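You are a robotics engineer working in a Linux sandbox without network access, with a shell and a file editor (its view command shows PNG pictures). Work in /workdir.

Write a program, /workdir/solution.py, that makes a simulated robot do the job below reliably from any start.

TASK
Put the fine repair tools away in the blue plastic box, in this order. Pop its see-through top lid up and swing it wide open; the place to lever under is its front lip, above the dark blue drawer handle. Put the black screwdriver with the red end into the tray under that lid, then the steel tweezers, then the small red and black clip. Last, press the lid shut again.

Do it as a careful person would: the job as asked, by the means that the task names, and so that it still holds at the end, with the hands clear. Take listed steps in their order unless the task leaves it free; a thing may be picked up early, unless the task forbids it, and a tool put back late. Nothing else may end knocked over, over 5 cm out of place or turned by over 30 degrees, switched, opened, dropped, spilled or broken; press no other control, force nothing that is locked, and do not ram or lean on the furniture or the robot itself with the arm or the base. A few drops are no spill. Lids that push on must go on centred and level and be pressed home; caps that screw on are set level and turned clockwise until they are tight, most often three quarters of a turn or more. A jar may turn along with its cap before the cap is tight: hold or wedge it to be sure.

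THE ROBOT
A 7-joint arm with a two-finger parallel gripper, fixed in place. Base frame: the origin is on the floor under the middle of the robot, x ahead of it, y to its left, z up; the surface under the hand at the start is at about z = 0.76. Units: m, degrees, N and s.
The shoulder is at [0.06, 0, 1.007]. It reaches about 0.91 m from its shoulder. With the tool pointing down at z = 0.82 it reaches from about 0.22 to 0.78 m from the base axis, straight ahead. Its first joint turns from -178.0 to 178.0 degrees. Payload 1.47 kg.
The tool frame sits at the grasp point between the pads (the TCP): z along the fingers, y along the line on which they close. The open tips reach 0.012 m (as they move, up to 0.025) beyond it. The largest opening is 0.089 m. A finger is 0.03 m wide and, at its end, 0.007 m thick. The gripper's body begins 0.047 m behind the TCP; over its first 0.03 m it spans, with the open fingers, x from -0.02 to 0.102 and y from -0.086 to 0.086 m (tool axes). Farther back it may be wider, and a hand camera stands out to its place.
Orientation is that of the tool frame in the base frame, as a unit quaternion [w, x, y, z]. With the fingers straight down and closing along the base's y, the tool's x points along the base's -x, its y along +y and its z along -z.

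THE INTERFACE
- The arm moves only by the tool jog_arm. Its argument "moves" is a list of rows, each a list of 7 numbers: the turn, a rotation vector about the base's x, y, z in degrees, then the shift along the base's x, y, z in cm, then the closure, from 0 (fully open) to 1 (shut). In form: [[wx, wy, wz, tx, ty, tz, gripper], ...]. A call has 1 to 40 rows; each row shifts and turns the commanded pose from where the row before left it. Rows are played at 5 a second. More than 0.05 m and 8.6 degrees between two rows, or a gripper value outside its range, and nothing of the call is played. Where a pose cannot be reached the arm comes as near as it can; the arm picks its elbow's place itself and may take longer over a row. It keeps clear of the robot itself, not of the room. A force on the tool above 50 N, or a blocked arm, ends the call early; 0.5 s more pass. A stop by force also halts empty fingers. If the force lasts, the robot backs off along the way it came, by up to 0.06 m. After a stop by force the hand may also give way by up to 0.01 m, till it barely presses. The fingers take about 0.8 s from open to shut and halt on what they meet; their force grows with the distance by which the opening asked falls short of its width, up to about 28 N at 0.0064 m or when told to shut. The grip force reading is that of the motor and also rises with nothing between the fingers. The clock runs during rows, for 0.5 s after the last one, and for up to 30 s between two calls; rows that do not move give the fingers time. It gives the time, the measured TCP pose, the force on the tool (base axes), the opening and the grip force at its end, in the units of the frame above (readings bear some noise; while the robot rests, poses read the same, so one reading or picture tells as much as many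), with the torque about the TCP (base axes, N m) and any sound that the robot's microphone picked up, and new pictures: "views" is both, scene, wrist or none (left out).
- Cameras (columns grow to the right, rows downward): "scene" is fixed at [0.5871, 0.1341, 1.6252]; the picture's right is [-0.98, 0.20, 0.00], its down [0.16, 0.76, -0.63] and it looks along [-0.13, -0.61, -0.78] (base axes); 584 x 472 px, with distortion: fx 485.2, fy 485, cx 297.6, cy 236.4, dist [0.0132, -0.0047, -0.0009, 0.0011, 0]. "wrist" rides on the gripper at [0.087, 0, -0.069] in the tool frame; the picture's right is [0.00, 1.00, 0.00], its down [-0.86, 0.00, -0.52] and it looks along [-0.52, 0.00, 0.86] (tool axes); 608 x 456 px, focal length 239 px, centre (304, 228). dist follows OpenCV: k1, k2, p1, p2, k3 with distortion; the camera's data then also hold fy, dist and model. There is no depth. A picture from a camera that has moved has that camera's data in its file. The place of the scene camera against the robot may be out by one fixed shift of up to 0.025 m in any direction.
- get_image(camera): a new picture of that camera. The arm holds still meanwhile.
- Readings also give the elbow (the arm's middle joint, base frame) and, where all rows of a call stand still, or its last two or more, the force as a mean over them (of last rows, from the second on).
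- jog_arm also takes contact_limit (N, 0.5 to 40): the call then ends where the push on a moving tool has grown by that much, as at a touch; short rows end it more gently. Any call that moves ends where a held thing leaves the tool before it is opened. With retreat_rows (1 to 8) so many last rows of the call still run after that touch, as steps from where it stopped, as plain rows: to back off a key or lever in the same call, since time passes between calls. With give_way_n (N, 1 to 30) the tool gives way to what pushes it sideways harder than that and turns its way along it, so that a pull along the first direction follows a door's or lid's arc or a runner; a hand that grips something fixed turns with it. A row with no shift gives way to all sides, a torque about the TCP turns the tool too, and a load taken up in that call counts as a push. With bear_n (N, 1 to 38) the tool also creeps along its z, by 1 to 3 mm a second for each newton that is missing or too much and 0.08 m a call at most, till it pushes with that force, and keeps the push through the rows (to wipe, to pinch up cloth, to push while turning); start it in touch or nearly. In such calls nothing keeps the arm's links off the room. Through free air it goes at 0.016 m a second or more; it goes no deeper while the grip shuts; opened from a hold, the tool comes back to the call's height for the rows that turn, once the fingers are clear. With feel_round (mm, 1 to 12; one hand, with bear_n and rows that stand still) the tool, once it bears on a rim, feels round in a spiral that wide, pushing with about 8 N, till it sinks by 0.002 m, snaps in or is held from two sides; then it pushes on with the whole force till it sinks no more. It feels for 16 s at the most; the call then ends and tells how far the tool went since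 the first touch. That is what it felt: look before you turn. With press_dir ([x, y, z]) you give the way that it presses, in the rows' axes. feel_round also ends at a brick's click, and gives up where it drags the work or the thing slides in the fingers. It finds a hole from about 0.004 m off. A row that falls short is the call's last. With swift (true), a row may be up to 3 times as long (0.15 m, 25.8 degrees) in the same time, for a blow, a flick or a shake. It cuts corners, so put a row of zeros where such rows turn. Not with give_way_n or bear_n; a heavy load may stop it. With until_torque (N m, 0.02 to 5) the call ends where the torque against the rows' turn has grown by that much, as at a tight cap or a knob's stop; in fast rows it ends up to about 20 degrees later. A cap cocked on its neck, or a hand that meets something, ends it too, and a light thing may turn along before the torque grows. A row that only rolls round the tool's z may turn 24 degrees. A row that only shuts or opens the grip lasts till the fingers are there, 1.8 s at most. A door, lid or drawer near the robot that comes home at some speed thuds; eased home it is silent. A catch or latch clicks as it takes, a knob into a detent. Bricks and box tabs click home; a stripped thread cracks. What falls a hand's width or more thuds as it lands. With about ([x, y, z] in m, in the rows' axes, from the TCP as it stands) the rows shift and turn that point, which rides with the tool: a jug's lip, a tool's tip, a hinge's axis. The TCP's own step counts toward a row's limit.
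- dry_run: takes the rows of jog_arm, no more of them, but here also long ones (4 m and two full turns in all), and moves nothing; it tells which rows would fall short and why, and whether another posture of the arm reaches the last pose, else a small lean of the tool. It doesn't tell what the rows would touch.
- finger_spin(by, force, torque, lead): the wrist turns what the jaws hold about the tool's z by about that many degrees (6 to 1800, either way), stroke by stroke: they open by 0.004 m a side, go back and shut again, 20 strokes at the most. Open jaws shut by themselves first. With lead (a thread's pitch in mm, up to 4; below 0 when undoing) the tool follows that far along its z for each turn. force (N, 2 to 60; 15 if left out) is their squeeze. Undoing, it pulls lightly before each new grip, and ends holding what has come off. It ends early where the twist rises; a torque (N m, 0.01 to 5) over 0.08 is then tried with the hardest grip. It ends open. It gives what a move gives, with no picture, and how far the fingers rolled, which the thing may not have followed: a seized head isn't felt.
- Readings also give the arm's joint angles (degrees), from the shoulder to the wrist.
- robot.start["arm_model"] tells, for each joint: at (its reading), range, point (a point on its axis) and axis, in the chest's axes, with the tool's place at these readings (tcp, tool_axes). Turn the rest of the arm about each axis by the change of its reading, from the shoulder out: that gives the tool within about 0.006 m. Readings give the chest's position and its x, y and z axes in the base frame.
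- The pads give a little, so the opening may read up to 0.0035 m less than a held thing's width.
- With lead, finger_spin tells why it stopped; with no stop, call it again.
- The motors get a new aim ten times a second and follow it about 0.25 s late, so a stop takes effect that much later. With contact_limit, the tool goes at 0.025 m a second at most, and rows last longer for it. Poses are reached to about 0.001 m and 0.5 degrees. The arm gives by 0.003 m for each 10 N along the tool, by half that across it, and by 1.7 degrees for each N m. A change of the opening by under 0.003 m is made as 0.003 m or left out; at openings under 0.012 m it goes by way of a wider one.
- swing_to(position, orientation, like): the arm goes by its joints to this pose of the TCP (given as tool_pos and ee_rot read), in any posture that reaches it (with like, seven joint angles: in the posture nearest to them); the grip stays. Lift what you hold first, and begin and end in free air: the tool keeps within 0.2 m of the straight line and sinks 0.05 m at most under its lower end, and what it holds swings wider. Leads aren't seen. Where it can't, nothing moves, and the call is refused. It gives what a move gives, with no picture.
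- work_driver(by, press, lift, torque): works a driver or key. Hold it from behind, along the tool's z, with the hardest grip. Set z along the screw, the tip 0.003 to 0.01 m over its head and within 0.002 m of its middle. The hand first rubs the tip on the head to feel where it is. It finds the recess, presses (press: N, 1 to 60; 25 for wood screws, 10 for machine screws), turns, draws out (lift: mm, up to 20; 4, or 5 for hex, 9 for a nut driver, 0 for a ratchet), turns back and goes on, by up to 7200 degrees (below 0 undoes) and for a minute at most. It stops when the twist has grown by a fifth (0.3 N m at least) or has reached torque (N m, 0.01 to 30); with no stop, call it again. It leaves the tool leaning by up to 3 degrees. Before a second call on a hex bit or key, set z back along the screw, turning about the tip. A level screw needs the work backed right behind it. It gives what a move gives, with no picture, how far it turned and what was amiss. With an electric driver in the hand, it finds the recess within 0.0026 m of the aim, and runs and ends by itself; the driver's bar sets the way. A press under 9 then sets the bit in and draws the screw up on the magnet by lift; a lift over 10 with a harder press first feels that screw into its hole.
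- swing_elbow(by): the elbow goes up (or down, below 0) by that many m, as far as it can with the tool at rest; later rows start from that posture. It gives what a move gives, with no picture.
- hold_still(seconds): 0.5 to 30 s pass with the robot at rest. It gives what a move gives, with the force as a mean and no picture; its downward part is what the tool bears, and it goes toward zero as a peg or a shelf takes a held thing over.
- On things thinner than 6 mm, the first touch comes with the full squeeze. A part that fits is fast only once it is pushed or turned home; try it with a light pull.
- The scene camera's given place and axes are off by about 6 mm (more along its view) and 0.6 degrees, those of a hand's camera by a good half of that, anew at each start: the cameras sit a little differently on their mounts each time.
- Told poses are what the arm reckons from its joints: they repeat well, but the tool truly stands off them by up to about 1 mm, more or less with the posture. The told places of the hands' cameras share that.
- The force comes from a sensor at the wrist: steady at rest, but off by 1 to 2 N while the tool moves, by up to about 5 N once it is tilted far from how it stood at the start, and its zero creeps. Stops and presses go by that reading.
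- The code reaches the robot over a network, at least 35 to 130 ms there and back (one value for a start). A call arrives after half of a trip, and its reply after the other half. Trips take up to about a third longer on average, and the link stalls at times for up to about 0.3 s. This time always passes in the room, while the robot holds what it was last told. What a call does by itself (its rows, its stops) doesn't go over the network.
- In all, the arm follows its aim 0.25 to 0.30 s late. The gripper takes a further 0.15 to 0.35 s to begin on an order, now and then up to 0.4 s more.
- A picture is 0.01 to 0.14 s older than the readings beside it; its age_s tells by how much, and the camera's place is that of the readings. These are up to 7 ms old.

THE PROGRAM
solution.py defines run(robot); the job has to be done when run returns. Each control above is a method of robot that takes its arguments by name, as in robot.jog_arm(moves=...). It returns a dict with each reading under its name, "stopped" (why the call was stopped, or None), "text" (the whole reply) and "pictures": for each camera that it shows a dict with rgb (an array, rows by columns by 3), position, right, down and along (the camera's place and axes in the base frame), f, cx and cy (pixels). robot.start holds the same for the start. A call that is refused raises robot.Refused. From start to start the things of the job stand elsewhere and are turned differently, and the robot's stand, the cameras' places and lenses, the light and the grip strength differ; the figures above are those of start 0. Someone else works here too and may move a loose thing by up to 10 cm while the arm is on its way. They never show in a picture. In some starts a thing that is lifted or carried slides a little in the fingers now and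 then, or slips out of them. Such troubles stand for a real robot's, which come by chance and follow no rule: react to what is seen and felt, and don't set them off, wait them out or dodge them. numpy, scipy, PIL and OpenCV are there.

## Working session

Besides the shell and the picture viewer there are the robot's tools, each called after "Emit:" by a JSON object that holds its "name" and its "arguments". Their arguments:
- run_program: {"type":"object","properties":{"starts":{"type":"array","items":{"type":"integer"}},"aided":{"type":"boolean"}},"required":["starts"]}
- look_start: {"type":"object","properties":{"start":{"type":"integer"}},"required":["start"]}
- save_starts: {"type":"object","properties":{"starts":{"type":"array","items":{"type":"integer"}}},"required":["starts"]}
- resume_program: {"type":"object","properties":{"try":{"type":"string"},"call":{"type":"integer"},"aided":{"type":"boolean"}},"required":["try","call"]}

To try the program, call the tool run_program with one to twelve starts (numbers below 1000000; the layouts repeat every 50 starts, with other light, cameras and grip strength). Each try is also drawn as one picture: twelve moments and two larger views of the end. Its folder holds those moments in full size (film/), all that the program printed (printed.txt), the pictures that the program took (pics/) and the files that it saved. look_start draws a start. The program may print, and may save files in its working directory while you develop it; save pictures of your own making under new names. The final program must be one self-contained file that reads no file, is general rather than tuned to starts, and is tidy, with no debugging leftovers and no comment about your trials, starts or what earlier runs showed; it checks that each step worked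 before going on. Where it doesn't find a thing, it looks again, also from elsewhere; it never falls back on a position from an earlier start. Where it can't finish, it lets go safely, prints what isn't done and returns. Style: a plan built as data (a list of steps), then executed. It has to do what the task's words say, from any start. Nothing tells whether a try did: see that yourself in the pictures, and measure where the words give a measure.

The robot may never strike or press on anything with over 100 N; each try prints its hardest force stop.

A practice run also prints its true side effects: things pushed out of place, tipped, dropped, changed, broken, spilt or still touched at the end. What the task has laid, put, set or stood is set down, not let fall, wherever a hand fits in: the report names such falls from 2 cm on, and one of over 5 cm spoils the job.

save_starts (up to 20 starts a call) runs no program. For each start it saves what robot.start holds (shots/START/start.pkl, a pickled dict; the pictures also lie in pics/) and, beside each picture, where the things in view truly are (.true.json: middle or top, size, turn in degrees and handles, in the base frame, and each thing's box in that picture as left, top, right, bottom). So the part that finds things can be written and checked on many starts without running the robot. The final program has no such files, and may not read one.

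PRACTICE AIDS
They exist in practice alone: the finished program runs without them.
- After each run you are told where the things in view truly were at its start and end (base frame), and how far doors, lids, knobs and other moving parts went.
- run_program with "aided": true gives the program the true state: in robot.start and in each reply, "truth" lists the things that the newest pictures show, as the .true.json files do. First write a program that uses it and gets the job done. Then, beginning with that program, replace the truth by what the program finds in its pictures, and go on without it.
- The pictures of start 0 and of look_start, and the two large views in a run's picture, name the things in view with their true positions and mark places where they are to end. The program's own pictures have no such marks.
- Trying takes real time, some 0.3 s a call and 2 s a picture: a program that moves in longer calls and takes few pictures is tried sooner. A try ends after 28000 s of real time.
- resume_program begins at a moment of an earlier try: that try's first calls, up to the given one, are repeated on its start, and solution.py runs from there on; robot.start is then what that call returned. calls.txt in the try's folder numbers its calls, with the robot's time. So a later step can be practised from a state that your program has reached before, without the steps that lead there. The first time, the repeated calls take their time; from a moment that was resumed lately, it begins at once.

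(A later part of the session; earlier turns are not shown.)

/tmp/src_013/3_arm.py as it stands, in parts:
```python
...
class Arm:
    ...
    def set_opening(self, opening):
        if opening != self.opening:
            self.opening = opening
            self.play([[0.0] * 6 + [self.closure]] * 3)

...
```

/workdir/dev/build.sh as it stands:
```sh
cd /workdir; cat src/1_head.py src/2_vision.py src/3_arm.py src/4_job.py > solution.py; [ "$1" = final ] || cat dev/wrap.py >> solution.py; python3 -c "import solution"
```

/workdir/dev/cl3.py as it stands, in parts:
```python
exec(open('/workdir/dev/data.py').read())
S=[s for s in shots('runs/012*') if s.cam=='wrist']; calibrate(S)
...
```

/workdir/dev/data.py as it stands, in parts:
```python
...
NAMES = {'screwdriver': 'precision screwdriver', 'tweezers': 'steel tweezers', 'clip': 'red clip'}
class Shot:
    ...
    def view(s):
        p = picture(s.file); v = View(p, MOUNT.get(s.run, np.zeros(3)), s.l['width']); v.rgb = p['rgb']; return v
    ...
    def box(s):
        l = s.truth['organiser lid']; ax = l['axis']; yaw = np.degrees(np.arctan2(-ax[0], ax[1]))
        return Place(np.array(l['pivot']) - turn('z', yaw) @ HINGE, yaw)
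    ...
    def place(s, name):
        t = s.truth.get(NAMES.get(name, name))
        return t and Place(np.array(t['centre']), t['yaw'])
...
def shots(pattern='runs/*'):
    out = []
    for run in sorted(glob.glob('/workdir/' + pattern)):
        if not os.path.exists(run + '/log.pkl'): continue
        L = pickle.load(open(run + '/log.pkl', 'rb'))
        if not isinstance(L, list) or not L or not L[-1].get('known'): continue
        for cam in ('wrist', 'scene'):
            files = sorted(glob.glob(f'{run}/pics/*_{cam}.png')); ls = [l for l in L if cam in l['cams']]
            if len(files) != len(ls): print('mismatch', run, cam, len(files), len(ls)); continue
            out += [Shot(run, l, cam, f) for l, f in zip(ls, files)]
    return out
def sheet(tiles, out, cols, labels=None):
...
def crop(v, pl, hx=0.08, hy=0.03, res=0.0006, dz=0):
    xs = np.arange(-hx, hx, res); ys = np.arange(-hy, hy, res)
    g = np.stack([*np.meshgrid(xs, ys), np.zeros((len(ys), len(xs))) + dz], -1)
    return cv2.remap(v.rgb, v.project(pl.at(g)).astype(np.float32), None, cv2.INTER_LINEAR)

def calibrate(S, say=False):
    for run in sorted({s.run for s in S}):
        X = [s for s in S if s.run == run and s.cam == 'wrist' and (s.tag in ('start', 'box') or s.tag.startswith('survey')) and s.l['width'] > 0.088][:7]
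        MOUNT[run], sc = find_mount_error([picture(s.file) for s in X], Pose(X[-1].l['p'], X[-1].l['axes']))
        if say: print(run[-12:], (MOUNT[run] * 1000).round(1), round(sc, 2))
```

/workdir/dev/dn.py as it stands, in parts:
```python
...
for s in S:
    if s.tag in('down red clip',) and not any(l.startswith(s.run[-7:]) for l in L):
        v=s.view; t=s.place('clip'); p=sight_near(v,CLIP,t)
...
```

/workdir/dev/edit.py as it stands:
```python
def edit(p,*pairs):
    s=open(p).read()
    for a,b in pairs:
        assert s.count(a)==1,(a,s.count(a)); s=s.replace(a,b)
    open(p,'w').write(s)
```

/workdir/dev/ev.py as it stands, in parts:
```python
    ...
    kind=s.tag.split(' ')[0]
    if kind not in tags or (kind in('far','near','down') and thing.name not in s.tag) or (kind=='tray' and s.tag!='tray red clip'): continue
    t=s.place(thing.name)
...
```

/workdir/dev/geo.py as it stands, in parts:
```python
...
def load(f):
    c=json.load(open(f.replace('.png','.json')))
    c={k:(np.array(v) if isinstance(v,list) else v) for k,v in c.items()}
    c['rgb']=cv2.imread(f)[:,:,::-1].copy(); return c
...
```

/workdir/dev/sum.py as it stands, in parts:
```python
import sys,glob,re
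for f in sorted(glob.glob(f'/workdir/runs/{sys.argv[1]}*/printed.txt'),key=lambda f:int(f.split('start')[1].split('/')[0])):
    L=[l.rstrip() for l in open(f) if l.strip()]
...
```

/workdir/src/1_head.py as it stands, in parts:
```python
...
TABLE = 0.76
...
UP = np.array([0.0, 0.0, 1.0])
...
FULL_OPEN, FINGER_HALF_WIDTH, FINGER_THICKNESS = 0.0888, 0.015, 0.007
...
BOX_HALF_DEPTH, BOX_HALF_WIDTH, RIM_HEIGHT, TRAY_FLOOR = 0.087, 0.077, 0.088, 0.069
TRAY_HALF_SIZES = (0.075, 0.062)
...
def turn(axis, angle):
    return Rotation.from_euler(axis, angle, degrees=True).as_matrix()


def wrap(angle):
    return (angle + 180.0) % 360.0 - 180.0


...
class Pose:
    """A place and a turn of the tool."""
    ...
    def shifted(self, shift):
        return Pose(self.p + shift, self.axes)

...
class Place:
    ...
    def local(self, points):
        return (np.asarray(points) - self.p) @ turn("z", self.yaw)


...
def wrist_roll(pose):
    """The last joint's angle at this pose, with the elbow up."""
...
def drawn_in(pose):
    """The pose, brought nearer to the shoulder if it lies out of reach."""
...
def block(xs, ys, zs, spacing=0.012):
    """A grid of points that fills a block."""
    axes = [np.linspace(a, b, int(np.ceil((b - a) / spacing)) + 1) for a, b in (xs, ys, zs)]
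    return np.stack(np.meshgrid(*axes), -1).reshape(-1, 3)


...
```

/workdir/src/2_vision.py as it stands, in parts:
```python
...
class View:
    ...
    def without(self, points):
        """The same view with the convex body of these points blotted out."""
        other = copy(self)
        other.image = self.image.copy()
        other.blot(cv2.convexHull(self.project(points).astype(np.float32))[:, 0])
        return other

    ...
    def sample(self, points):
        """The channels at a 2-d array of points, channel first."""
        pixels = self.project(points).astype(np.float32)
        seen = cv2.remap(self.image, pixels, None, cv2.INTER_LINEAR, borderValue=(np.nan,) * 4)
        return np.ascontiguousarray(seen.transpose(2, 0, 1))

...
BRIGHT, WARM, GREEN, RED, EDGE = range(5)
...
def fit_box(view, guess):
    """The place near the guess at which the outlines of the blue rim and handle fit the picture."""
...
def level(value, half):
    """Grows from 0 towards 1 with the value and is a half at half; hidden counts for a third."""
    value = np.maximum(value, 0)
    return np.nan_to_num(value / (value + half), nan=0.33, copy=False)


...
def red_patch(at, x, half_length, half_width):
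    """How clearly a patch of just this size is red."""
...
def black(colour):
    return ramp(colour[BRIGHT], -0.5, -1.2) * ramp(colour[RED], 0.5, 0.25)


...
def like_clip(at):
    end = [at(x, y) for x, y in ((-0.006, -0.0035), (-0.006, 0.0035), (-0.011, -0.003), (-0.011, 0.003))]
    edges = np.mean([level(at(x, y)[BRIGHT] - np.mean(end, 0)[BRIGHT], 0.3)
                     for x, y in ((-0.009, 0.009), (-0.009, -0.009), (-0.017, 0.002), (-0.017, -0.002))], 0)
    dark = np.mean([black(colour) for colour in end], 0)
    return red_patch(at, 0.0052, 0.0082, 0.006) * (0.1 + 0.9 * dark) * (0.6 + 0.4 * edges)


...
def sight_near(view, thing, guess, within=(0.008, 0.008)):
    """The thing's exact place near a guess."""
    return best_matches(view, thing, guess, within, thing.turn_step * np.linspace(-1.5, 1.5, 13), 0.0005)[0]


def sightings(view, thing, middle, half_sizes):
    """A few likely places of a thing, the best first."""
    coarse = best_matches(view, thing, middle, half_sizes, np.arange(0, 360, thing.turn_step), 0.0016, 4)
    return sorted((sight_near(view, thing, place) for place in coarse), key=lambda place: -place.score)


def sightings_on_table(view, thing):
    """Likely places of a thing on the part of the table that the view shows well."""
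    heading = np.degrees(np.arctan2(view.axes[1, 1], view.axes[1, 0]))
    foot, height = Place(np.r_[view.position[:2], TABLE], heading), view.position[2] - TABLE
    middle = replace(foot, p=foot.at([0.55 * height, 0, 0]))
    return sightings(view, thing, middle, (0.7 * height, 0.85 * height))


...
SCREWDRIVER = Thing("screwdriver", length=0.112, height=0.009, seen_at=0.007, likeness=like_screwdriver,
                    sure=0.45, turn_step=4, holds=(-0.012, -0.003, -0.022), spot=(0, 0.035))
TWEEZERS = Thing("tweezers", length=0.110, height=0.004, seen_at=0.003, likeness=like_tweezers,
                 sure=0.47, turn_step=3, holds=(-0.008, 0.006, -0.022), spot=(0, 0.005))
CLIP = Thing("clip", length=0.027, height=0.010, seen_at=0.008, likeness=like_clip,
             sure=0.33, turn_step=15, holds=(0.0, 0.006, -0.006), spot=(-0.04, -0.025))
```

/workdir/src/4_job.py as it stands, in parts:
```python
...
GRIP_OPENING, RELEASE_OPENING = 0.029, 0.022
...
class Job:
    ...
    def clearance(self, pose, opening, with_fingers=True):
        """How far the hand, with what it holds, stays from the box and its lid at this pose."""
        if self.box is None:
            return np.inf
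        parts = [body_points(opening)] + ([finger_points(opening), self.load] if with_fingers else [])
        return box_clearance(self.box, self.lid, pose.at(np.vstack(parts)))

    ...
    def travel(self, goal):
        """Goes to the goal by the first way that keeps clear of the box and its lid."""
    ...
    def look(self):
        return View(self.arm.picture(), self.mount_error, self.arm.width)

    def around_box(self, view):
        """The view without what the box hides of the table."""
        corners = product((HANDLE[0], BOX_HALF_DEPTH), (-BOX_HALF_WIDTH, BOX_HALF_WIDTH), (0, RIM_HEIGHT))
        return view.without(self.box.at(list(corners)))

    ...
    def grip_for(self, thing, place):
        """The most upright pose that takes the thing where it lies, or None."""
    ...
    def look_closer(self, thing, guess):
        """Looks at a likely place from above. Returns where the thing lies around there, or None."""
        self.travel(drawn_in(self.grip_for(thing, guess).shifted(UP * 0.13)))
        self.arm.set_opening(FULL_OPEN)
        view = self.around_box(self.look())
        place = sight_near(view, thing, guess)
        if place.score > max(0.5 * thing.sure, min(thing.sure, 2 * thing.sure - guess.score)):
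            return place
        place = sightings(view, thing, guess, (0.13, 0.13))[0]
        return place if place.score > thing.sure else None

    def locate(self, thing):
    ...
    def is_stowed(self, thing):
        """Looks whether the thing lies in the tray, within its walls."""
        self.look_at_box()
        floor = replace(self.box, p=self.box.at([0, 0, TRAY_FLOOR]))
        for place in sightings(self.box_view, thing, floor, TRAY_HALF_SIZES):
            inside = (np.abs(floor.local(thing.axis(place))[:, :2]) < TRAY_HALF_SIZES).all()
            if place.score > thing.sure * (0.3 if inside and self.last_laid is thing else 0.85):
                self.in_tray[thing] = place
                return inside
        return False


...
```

```bash
cd /workdir && cat > dev/cc.py <<'E'
exec(open('/workdir/dev/data.py').read())
for r in ('014_start101','015_start127','015_start134','015_start131'):
    S=[s for s in shots('runs/'+r) if s.cam=='wrist']; calibrate(S)
    s=[s for s in S if s.tag=='down red clip'][0]
    v=s.view; t=s.place('clip'); t=replace(t,p=np.r_[t.p[:2],TABLE])
    p=sight_near(v,CLIP,t)
    at=lambda x,y: v.sample(p.at([[[x,y,.008]]]))[:,0]
    print(r,round(p.score,2),'patch',red_patch(at,0.0052,0.0082,0.006).round(2),'black',[float(black(at(x,y))[0].round(2)) for x, y in ((-0.006, -0.0035), (-0.006, 0.0035), (-0.011, -0.003), (-0.011, 0.003))])
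    for y in (0,0.004,0.0095): print('  ',np.array([at(x,y)[RED,0] for x in np.arange(-.014,.024,.002)]).round(2))
    print('  B',np.array([at(x,0.003)[BRIGHT,0] for x in np.arange(-.014,.024,.002)]).round(2))
E
python3 dev/cc.py
```

```text
014_start101 0.06 patch [0.06] black [1.0, 1.0, 1.0, 1.0]
   [ 0.13  0.1   0.04 -0.   -0.02 -0.05 -0.02  0.42  0.59  0.53  0.44  0.31  0.21  0.08  0.03  0.04  0.04  0.05  0.05]
   [ 0.12  0.13  0.04  0.01 -0.03 -0.02  0.05  0.57  0.62  0.61  0.58  0.55  0.47  0.11  0.03  0.04  0.04  0.05  0.05]
   [0.1  0.11 0.09 0.09 0.1  0.09 0.09 0.08  nan  nan  nan  nan  nan  nan  nan  nan  nan  nan  nan]
  B [-1.83 -1.72 -1.57 -1.49 -1.33 -1.11 -0.54 -1.21 -1.27 -1.25 -1.11 -0.99 -0.85 -0.36 -0.03 -0.05 -0.07 -0.09 -0.1 ]
015_start127 0.13 patch [0.07] black [1.0, 0.6700000166893005, 1.0, 1.0]
   [ 0.1   0.08 -0.03 -0.09 -0.15 -0.15 -0.05  0.66  0.85  0.84  0.79  0.73  0.65  0.27 -0.07 -0.09 -0.08 -0.03  0.04]
   [ 0.    0.02 -0.08 -0.16 -0.18 -0.2  -0.01  0.73  0.75  0.7   0.62  0.54  0.42  0.05 -0.09 -0.09 -0.04  0.03  0.06]
   [ 0.1   0.05 -0.1  -0.19 -0.17 -0.16 -0.17 -0.21 -0.17 -0.07 -0.09 -0.11 -0.11 -0.1  -0.09 -0.    0.04  0.06  0.04]
  B [-1.95 -1.92 -1.49 -1.2  -0.97 -0.74 -0.14 -1.22 -1.12 -1.04 -0.94 -0.86 -0.76 -0.22  0.05  0.06  0.07  0.02  0.02]
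015_start134 0.11 patch [0.01] black [1.0, 1.0, 1.0, 1.0]
   [-0.03 -0.07 -0.03 -0.01 -0.03 -0.03  0.01  0.28  0.55  0.58  0.61  0.64  0.66  0.42 -0.03 -0.08 -0.08 -0.08 -0.08]
   [-0.14 -0.14 -0.14 -0.1  -0.08 -0.03  0.06  0.29  0.37  0.43  0.48  0.54  0.55  0.2  -0.   -0.02 -0.02 -0.02 -0.01]
   [-0.14 -0.15 -0.14 -0.13 -0.13 -0.12 -0.13 -0.12 -0.12 -0.11 -0.11 -0.1  -0.1  -0.08 -0.09 -0.08 -0.08 -0.08 -0.08]
  B [-1.52 -1.42 -1.51 -1.6  -1.7  -1.76 -1.25 -1.41 -1.47 -1.46 -1.44 -1.42 -1.41 -1.19 -0.62 -0.62 -0.62 -0.67 -0.72]
015_start131 0.35 patch [0.43] black [1.0, 1.0, 1.0, 1.0]
   [ 0.05 -0.1   0.01  0.03 -0.   -0.04  0.    0.68  0.85  0.84  0.8   0.75  0.72  0.51  0.16  0.12  0.12  0.12  0.12]
   [ 0.06 -0.02  0.03  0.03  0.02  0.03  0.26  0.79  0.88  0.88  0.91  0.92  0.87  0.33  0.15  0.14  0.14  0.14  0.14]
   [0.08 0.08 0.08 0.09 0.08 0.09 0.1  0.12 0.11 0.12 0.12 0.14 0.14  nan  nan  nan  nan 0.15 0.15]
  B [-1.81 -1.51 -1.77 -1.71 -1.68 -1.65 -1.29 -1.32 -1.34 -1.31 -1.26 -1.24 -1.21 -1.01 -0.48 -0.41 -0.34 -0.3  -0.27]
```

```bash
cd /workdir && cat > dev/cc2.py <<'E'
exec(open('/workdir/dev/data.py').read())
def make(x,hl):
    def like(at):
        end = [at(x, y) for x, y in ((-0.006, -0.0035), (-0.006, 0.0035), (-0.011, -0.003), (-0.011, 0.003))]
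        edges = np.mean([level(at(x, y)[BRIGHT] - np.mean(end, 0)[BRIGHT], 0.3)
                     for x, y in ((-0.009, 0.009), (-0.009, -0.009), (-0.017, 0.002), (-0.017, -0.002))], 0)
        dark = np.mean([black(colour) for colour in end], 0)
        return red_patch(at, x, hl, 0.006) * (0.1 + 0.9 * dark) * (0.6 + 0.4 * edges)
    return replace(CLIP,likeness=like)
A=[make(.0052,.0082),make(.0055,.0075),make(.0056,.007),make(.0057,.0065)]
R={}
for pat in sys.argv[1:]:
  for run in sorted(glob.glob('/workdir/runs/'+pat)):
    S=[s for s in shots(run[9:]) if s.cam=='wrist']
    if not S: continue
    calibrate(S)
    for s in S:
        k=s.tag.split()[0]
        if s.tag.endswith('red clip') and k in('far','near','down','tray'):
            t=[x for x in (s.l['truth'] or []) if x['name']=='red clip']
            if not t: continue
            t=s.place('clip'); z=TABLE+(TRAY_FLOOR if t.p[2]>.8 else 0)
            if k=='tray' and z==TABLE: continue
            t=replace(t,p=np.r_[t.p[:2],z]); v=s.view
            if k=='far' and np.linalg.norm((s.l['p']-t.p)[:2])>.06: continue
            P=[sight_near(v,a,t) for a in A]
            R.setdefault(k,[]).append([[p.score,t.local(p.p)[0]*1000,t.local(p.p)[1]*1000,wrap(p.yaw-t.yaw)] for p in P])
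    X=[s for s in S if s.tag=='survey'][:6]; t=X[-1].place('clip')
    if t is None: continue
    V=[s.view.without(X[-1].box.at(block((-.091,.087),(-.077,.077),(0,.088),1))) for s in X]
    row=[]
    for a in A:
        c=[p for v in V for p in sightings_on_table(v,a)]
        ok=lambda p:np.linalg.norm((p.p-t.p)[:2])<0.02
        row.append([max([p.score for p in c if ok(p)],default=0),max([p.score for p in c if not ok(p)],default=0)])
    R.setdefault('survey',[]).append(row)
pickle.dump(R,open('/tmp/cc2_'+sys.argv[1][:3]+'.pkl','wb'))
E
(OMP_NUM_THREADS=1 timeout 570 python3 dev/cc2.py '013*' '012*' & OMP_NUM_THREADS=1 timeout 570 python3 dev/cc2.py '014*' '015*'; wait); python3 - <<'E'
import pickle,numpy as np
np.set_printoptions(precision=2,suppress=True,linewidth=200)
R={}
for f in ('013','014'):
    for k,v in pickle.load(open(f'/tmp/cc2_{f}.pkl','rb')).items(): R.setdefault(k,[]).extend(v)
for k,v in R.items():
    v=np.array(v); print(k,len(v))
    for a in range(4):
        if k=='survey': print('  true low',np.sort(v[:,a,0])[:5],'false high',np.sort(v[:,a,1])[-6:],'margin',np.sort(v[:,a,0]-v[:,a,1])[:4])
        else: print('  low',np.sort(v[:,a,0])[:7],'med',np.median(v[:,a,0]).round(2),'err med',np.median(v[:,a,1:],0),'abs90',np.percentile(np.abs(v[:,a,1:]),90,axis=0))
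E
```

```text
Traceback (most recent call last):
  File "<stdin>", line 5, in <module>
FileNotFoundError: [Errno 2] No such file or directory: '/tmp/cc2_013.pkl'
```

```bash
cd /workdir && (OMP_NUM_THREADS=1 python3 dev/cc2.py '013*' '012*' & OMP_NUM_THREADS=1 python3 dev/cc2.py '014*' '015*'; wait); cat > dev/cc2s.py <<'E'
import pickle,numpy as np
np.set_printoptions(precision=2,suppress=True,linewidth=200)
R={}
for f in ('013','014'):
    for k,v in pickle.load(open(f'/tmp/cc2_{f}.pkl','rb')).items(): R.setdefault(k,[]).extend(v)
for k,v in R.items():
    v=np.array(v); print(k,len(v))
    for a in range(v.shape[1]):
        if k=='survey': print('  true low',np.sort(v[:,a,0])[:5],'false high',np.sort(v[:,a,1])[-6:],'margin',np.sort(v[:,a,0]-v[:,a,1])[:4])
        else: print('  low',np.sort(v[:,a,0])[:7],'med',np.median(v[:,a,0]).round(2),'err med',np.median(v[:,a,1:],0),'abs90',np.percentile(np.abs(v[:,a,1:]),90,axis=0))
E
python3 dev/cc2s.py
```

```text
Still running in the background as job /tmp/bash_jobs.1000/237534a5a47e (pid 5315).
```

```bash
cat /tmp/bash_jobs.1000/237534a5a47e/stdout /tmp/bash_jobs.1000/237534a5a47e/stderr
```

```text
far 55
  low [0.16 0.22 0.32 0.32 0.32 0.32 0.32] med 0.59 err med [0. 0. 0.] abs90 [3.5  2.5  3.75]
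  low [0.13 0.17 0.3  0.3  0.31 0.31 0.31] med 0.61 err med [-0.5  0.5  0. ] abs90 [3.   2.   3.75]
  low [0.13 0.18 0.28 0.3  0.3  0.3  0.31] med 0.62 err med [-0.5  0.   0. ] abs90 [3.   2.5  3.75]
  low [0.13 0.18 0.29 0.29 0.3  0.3  0.31] med 0.63 err med [-0.5  0.   0. ] abs90 [3.3  2.5  3.75]
near 54
  low [0.34 0.44 0.46 0.46 0.47 0.47 0.48] med 0.6 err med [0.25 0.5  0.  ] abs90 [2.5  2.5  3.75]
  low [0.33 0.43 0.45 0.47 0.48 0.49 0.49] med 0.63 err med [-0.   0.5  0. ] abs90 [2.5  2.5  3.75]
  low [0.3  0.43 0.45 0.46 0.47 0.48 0.49] med 0.64 err med [-0.5   0.25  3.75] abs90 [2.5  2.5  3.75]
  low [0.26 0.41 0.42 0.44 0.45 0.46 0.48] med 0.64 err med [-0.25  0.5   0.  ] abs90 [2.5  2.5  3.75]
down 54
  low [0.06 0.08 0.11 0.13 0.17 0.28 0.28] med 0.5 err med [1.  0.5 0. ] abs90 [2.5  2.   3.75]
  low [0.24 0.25 0.3  0.31 0.35 0.36 0.36] med 0.49 err med [0.5 0.5 0. ] abs90 [2.5  2.   3.75]
  low [0.21 0.35 0.36 0.38 0.41 0.42 0.42] med 0.51 err med [0.5  0.25 0.  ] abs90 [2.5  2.   3.75]
  low [0.2  0.33 0.35 0.37 0.38 0.38 0.39] med 0.54 err med [ 0.5   0.25 -3.75] abs90 [2.5  2.   3.75]
tray 41
  low [0.57 0.6  0.6  0.6  0.6  0.61 0.61] med 0.66 err med [ -0.     0.   -11.25] abs90 [ 3.    2.5  11.25]
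  low [0.61 0.62 0.62 0.63 0.63 0.63 0.63] med 0.66 err med [-0.5   0.   -3.75] abs90 [ 3.5  3.  15. ]
  low [0.63 0.63 0.63 0.65 0.65 0.65 0.65] med 0.67 err med [-1.    0.   -3.75] abs90 [ 4.    2.5  11.25]
  low [0.63 0.64 0.64 0.65 0.65 0.65 0.65] med 0.67 err med [-1.    0.   -3.75] abs90 [ 4.    2.5  11.25]
survey 42
  true low [0.49 0.52 0.52 0.53 0.53] false high [0.43 0.43 0.43 0.43 0.43 0.45] margin [0.11 0.12 0.12 0.13]
  true low [0.54 0.54 0.56 0.56 0.57] false high [0.45 0.45 0.45 0.45 0.47 0.47] margin [0.12 0.13 0.13 0.14]
  true low [0.55 0.57 0.57 0.57 0.58] false high [0.47 0.48 0.48 0.48 0.48 0.49] margin [0.12 0.13 0.14 0.14]
  true low [0.56 0.56 0.58 0.6  0.6 ] false high [0.5  0.5  0.5  0.51 0.51 0.51] margin [0.11 0.12 0.13 0.13]
```

```bash
cd /workdir && python3 - <<'E'
exec(open('dev/edit.py').read())
edit('src/2_vision.py',("red_patch(at, 0.0052, 0.0082, 0.006)","red_patch(at, 0.0055, 0.0075, 0.006)"))
exec(open('dev/data.py').read())
R=[]
for pat in ('012*','013*','014*','015*'):
    S=[s for s in shots('runs/'+pat) if s.cam=='wrist']; calibrate(S)
    for s in S:
        if s.tag=='far red clip':
            t=s.place('clip'); t=replace(t,p=np.r_[t.p[:2],TABLE]); v=s.view
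            if np.linalg.norm((s.l['p']-t.p)[:2])>.06: continue
            p=sight_near(v,CLIP,t)
            at=lambda x,y: v.sample(p.at([[[x,y,.008]]]))[:,0]
            R.append((p.score,crop(v,t,0.025,0.025,0.05/160,dz=0.008),f"{p.score:.2f} r{red_patch(at,.0055,.0075,.006)[0]:.2f} {s.run[-8:]}"))
R.sort(key=lambda r:r[0])
sheet([r[1] for r in R[:12]],'v/a.png',6,[r[2] for r in R[:12]])
E
```

```text
(no output)
```

View /workdir/v/a.png

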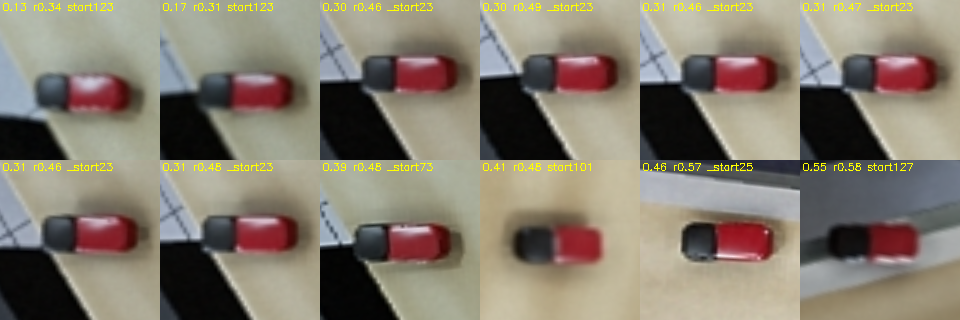

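```bash
cd /workdir && python3 - <<'E'
exec(open('dev/edit.py').read())
edit('src/4_job.py',
('''        """Looks at a likely place from above. Returns where the thing lies around there, or None."""
        self.travel(drawn_in(self.grip_for(thing, guess).shifted(UP * 0.13)))
        self.arm.set_opening(FULL_OPEN)
        view = self.around_box(self.look())
        place = sight_near(view, thing, guess)
        if place.score > max(0.5 * thing.sure, min(thing.sure, 2 * thing.sure - guess.score)):
            return place
        place = sightings(view, thing, guess, (0.13, 0.13))[0]
        return place if place.score > thing.sure else None
''','''        """Looks at a likely place from above, and at a very likely one from a second side too, as
        glare can hide a thing. Returns where the thing lies around there, or None."""
        above = drawn_in(self.grip_for(thing, guess).shifted(UP * 0.13))
        aside = Pose(above.p, above.axes @ turn("z", -np.copysign(70, wrist_roll(above))))
        worth_both = guess.score > thing.sure and self.clearance(aside, FULL_OPEN) > 0.01
        for pose in (above, aside) if worth_both else (above,):
            opening = FULL_OPEN if self.clearance(pose, FULL_OPEN) > 0.01 else GRIP_OPENING
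            self.arm.set_opening(min(opening, self.arm.opening))
            self.travel(pose)
            self.arm.set_opening(opening)
            view = self.around_box(self.look())
            place = sight_near(view, thing, guess)
            if place.score > np.clip(2 * thing.sure - guess.score, 0.5 * thing.sure, thing.sure):
                return place
            place = sightings(view, thing, guess, (0.13, 0.13))[0]
            if place.score > thing.sure:
                return place
        return None
'''),
('''        """Looks whether the thing lies in the tray, within its walls."""
''','''        """Looks whether the thing lies in the tray, within its walls, and where the others lie now."""
'''),
('''        for place in sightings(self.box_view, thing, floor, TRAY_HALF_SIZES):
''','''        for other in self.in_tray:
            place = sightings(self.box_view, other, floor, TRAY_HALF_SIZES)[0]
            if place.score > 0.7 * other.sure:
                self.in_tray[other] = place
        for place in sightings(self.box_view, thing, floor, TRAY_HALF_SIZES):
'''),
)
E
sh dev/build.sh; cat dev/tray.py; python3 - <<'E'
exec(open('/workdir/dev/data.py').read())
for r in ('015_start127','015_start123','015_start130','014_start100','013_start56'):
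    S=[s for s in shots('runs/'+r) if s.cam=='wrist']; calibrate(S)
    for s in S:
        if s.tag in('tray steel tweezers','tray red clip'):
            v=s.view; box=fit_box(v,s.box); floor=replace(box,p=box.at([0,0,TRAY_FLOOR]))
            out=[]
            for th in (SCREWDRIVER,TWEEZERS):
                p=sightings(v,th,floor,TRAY_HALF_SIZES)[0]; t=s.place(th.name)
                out.append(f'{th.name} {p.score:.2f} err {np.linalg.norm((p.p-t.p)[:2])*1000:.0f} local {floor.local(t.p)[:2].round(3)}')
            print(r,s.tag,out)
E
```

```text
exec(open('/workdir/dev/data.py').read())
S=[s for s in shots(sys.argv[1]) if s.cam=='wrist']; calibrate(S)
for thing in (SCREWDRIVER,TWEEZERS,CLIP):
    T=[];F=[];H=[]
    for s in S:
        if s.tag.startswith('over') and thing.name in s.tag:
            t=s.place(thing.name)
            if t and t.p[2]>0.85:
                t=replace(t,p=t.p-UP*(0.0045 if thing is not TWEEZERS else 0))
                p=sight_near(s.view,thing,t,(0.025,0.003)); H.append((round(p.score,2),round(t.local(p.p)[0]*1000)))
        if not (s.tag.startswith('tray') or s.tag=='opened'): continue
        t=s.place(thing.name); v=s.view
        c=sightings(v,thing,replace(s.box,p=s.box.at([0,0,TRAY_FLOOR])),TRAY_HALF_SIZES)
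        inside=t is not None and abs(t.p[2]-0.833)<0.01
        ok=[inside and np.linalg.norm((p.p-t.p)[:2])<0.012 for p in c]
        if inside: T.append((max([p.score for p,o in zip(c,ok) if o],default=0),s.name[4:]))
        F+=[(p.score,s.name[4:],s.box.local(p.p)[:2].round(3).tolist()) for p,o in zip(c,ok) if not o][:1]
    print(thing.name,len(T),'\n T',[(round(a,2),b) for a,b in sorted(T)[:8]],'\n F',[(round(a,2),b,c) for a,b,c in sorted(F)[::-1][:5]],'\n held',sorted(H))
015_start127 tray steel tweezers ['screwdriver 0.65 err 0 local [-0.02   0.048]', 'tweezers 0.68 err 3 local [ 0.001 -0.   ]']
015_start127 tray red clip ['screwdriver 0.65 err 0 local [-0.02   0.048]', 'tweezers 0.68 err 3 local [ 0.001 -0.   ]']
015_start127 tray red clip ['screwdriver 0.63 err 0 local [-0.02   0.048]', 'tweezers 0.65 err 3 local [ 0.001 -0.   ]']
015_start127 tray red clip ['screwdriver 0.64 err 0 local [-0.02   0.048]', 'tweezers 0.63 err 3 local [ 0.001 -0.   ]']
015_start123 tray steel tweezers ['screwdriver 0.39 err 3 local [0.029 0.049]', 'tweezers 0.61 err 2 local [-0.     0.004]']
015_start123 tray red clip ['screwdriver 0.42 err 5 local [0.029 0.049]', 'tweezers 0.65 err 2 local [0.    0.004]']
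015_start130 tray steel tweezers ['screwdriver 0.61 err 3 local [0.003 0.037]', 'tweezers 0.21 err 234 local [-0.153  0.212]']
015_start130 tray steel tweezers ['screwdriver 0.58 err 3 local [0.004 0.038]', 'tweezers 0.70 err 3 local [0.002 0.006]']
015_start130 tray red clip ['screwdriver 0.66 err 3 local [0.004 0.037]', 'tweezers 0.74 err 4 local [0.001 0.005]']
014_start100 tray steel tweezers ['screwdriver 0.52 err 1 local [0.001 0.034]', 'tweezers 0.21 err 228 local [-0.04   0.256]']
014_start100 tray steel tweezers ['screwdriver 0.55 err 1 local [0.001 0.035]', 'tweezers 0.43 err 4 local [-0.     0.006]']
014_start100 tray red clip ['screwdriver 0.58 err 1 local [0.001 0.034]', 'tweezers 0.48 err 4 local [-0.001  0.005]']
013_start56 tray steel tweezers ['screwdriver 0.64 err 3 local [0.005 0.034]', 'tweezers 0.20 err 237 local [-0.05   0.264]']
013_start56 tray steel tweezers ['screwdriver 0.64 err 3 local [0.005 0.034]', 'tweezers 0.73 err 2 local [0.    0.005]']
013_start56 tray red clip ['screwdriver 0.65 err 2 local [0.005 0.034]', 'tweezers 0.75 err 3 local [0.    0.005]']
```

```bash
cd /workdir && python3 - <<'E'
exec(open('/workdir/dev/data.py').read())
n=0
for run in sorted(glob.glob('/workdir/runs/*')):
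    if not os.path.exists(run+'/log.pkl'): continue
    try: L=pickle.load(open(run+'/log.pkl','rb'))
    except Exception: continue
    if not isinstance(L,list) or not L or not L[-1].get('known'): continue
    txt=open(run+'/printed.txt').read(); n+=1
    for name in NAMES.values():
        prev=None
        for l in L:
            t=l['known'].get(name)
            if not t: continue
            if prev and abs(prev['centre'][2]-t['centre'][2])<0.002:
                d=np.subtract(t['centre'],prev['centre'])
                if np.linalg.norm(d)>0.02 and t['centre'][2]<0.84:
                    b=l['known'].get('organiser lid',{}).get('centre')
                    print(run[-12:],name[-8:],l['tag'][:6],prev['centre'][:2],prev['yaw'],'->',t['centre'],t['yaw'],f'd {np.linalg.norm(d)*100:.1f} dyaw {wrap(t["yaw"]-prev["yaw"]):.0f} dir {np.degrees(np.arctan2(d[1],d[0])):.0f}','SLIP' if 'slipped' in txt else '', np.subtract(t['centre'],b)[:2].round(2) if b else '')
            prev=t
print(n)
E
```

```text
/008_start14 tweezers near s [0.352, -0.514] -117.0 -> [0.348, -0.603, 0.76] -120.0 d 8.9 dyaw -3 dir -93  [-0.34 -0.03]
s/009_start6 tweezers slippe [0.568, -0.097] -145.0 -> [0.555, -0.012, 0.76] -133.0 d 8.6 dyaw 12 dir 99 SLIP [-0.13  0.46]
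/010_start10 red clip tray r [0.259, -0.354] 78.0 -> [0.295, -0.406, 0.765] -169.0 d 6.3 dyaw 113 dir -55 SLIP [-0.39  0.11]
/011_start20 tweezers near s [0.463, -0.371] -136.0 -> [0.417, -0.345, 0.76] -117.0 d 5.3 dyaw 19 dir 151  [-0.22  0.18]
/011_start37 ewdriver tray p [0.787, -0.255] 55.0 -> [0.71, -0.297, 0.767] 39.0 d 8.8 dyaw -16 dir -151 SLIP [0.02 0.27]
/011_start37 red clip tray r [0.396, -0.593] -159.0 -> [0.344, -0.631, 0.766] -170.0 d 6.4 dyaw -11 dir -144 SLIP [-0.34 -0.06]
s/011_start7 tweezers down s [0.375, -0.439] -50.0 -> [0.287, -0.394, 0.76] -46.0 d 9.9 dyaw 4 dir 153  [-0.4   0.13]
/012_start14 red clip down r [0.384, -0.447] -158.0 -> [0.297, -0.409, 0.765] -161.0 d 9.5 dyaw -3 dir 156  [-0.39  0.16]
/012_start37 tweezers survey [0.415, -0.195] -82.0 -> [0.493, -0.348, 0.76] 38.0 d 17.2 dyaw 120 dir -63 SLIP [-0.19  0.22]
/013_start56 tweezers tray s [0.568, -0.097] -145.0 -> [0.524, -0.206, 0.76] 74.0 d 11.8 dyaw -141 dir -112 SLIP [-0.16  0.26]
/013_start69 red clip tray r [0.39, -0.623] -94.0 -> [0.414, -0.629, 0.765] -153.0 d 2.5 dyaw -59 dir -14 SLIP [-0.22 -0.06]
/013_start69 red clip tray r [0.414, -0.629] -153.0 -> [0.3, -0.583, 0.765] -103.0 d 12.3 dyaw 50 dir 158 SLIP [-0.34 -0.01]
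/013_start73 tweezers near s [0.383, -0.274] 0.0 -> [0.31, -0.249, 0.76] -1.0 d 7.7 dyaw -1 dir 161  [-0.32  0.22]
014_start100 tweezers near s [0.487, -0.177] 23.0 -> [0.486, -0.265, 0.76] -22.0 d 8.8 dyaw -45 dir -91  [-0.15  0.26]
015_start123 ewdriver tray s [0.524, -0.436] 0.0 -> [0.551, -0.421, 0.834] 0.0 d 3.1 dyaw 0 dir 29  [-0.08  0.05]
015_start127 ewdriver tray s [0.581, -0.486] 0.0 -> [0.554, -0.473, 0.834] 0.0 d 3.0 dyaw 0 dir 154 SLIP [-0.13  0.05]
015_start130 tweezers down s [0.322, -0.437] 72.0 -> [0.372, -0.355, 0.76] 74.0 d 9.6 dyaw 2 dir 59  [-0.26  0.22]
015_start136 tweezers survey [0.373, -0.154] -66.0 -> [0.386, -0.215, 0.76] -65.0 d 6.2 dyaw 1 dir -78  [-0.25  0.26]
64
```

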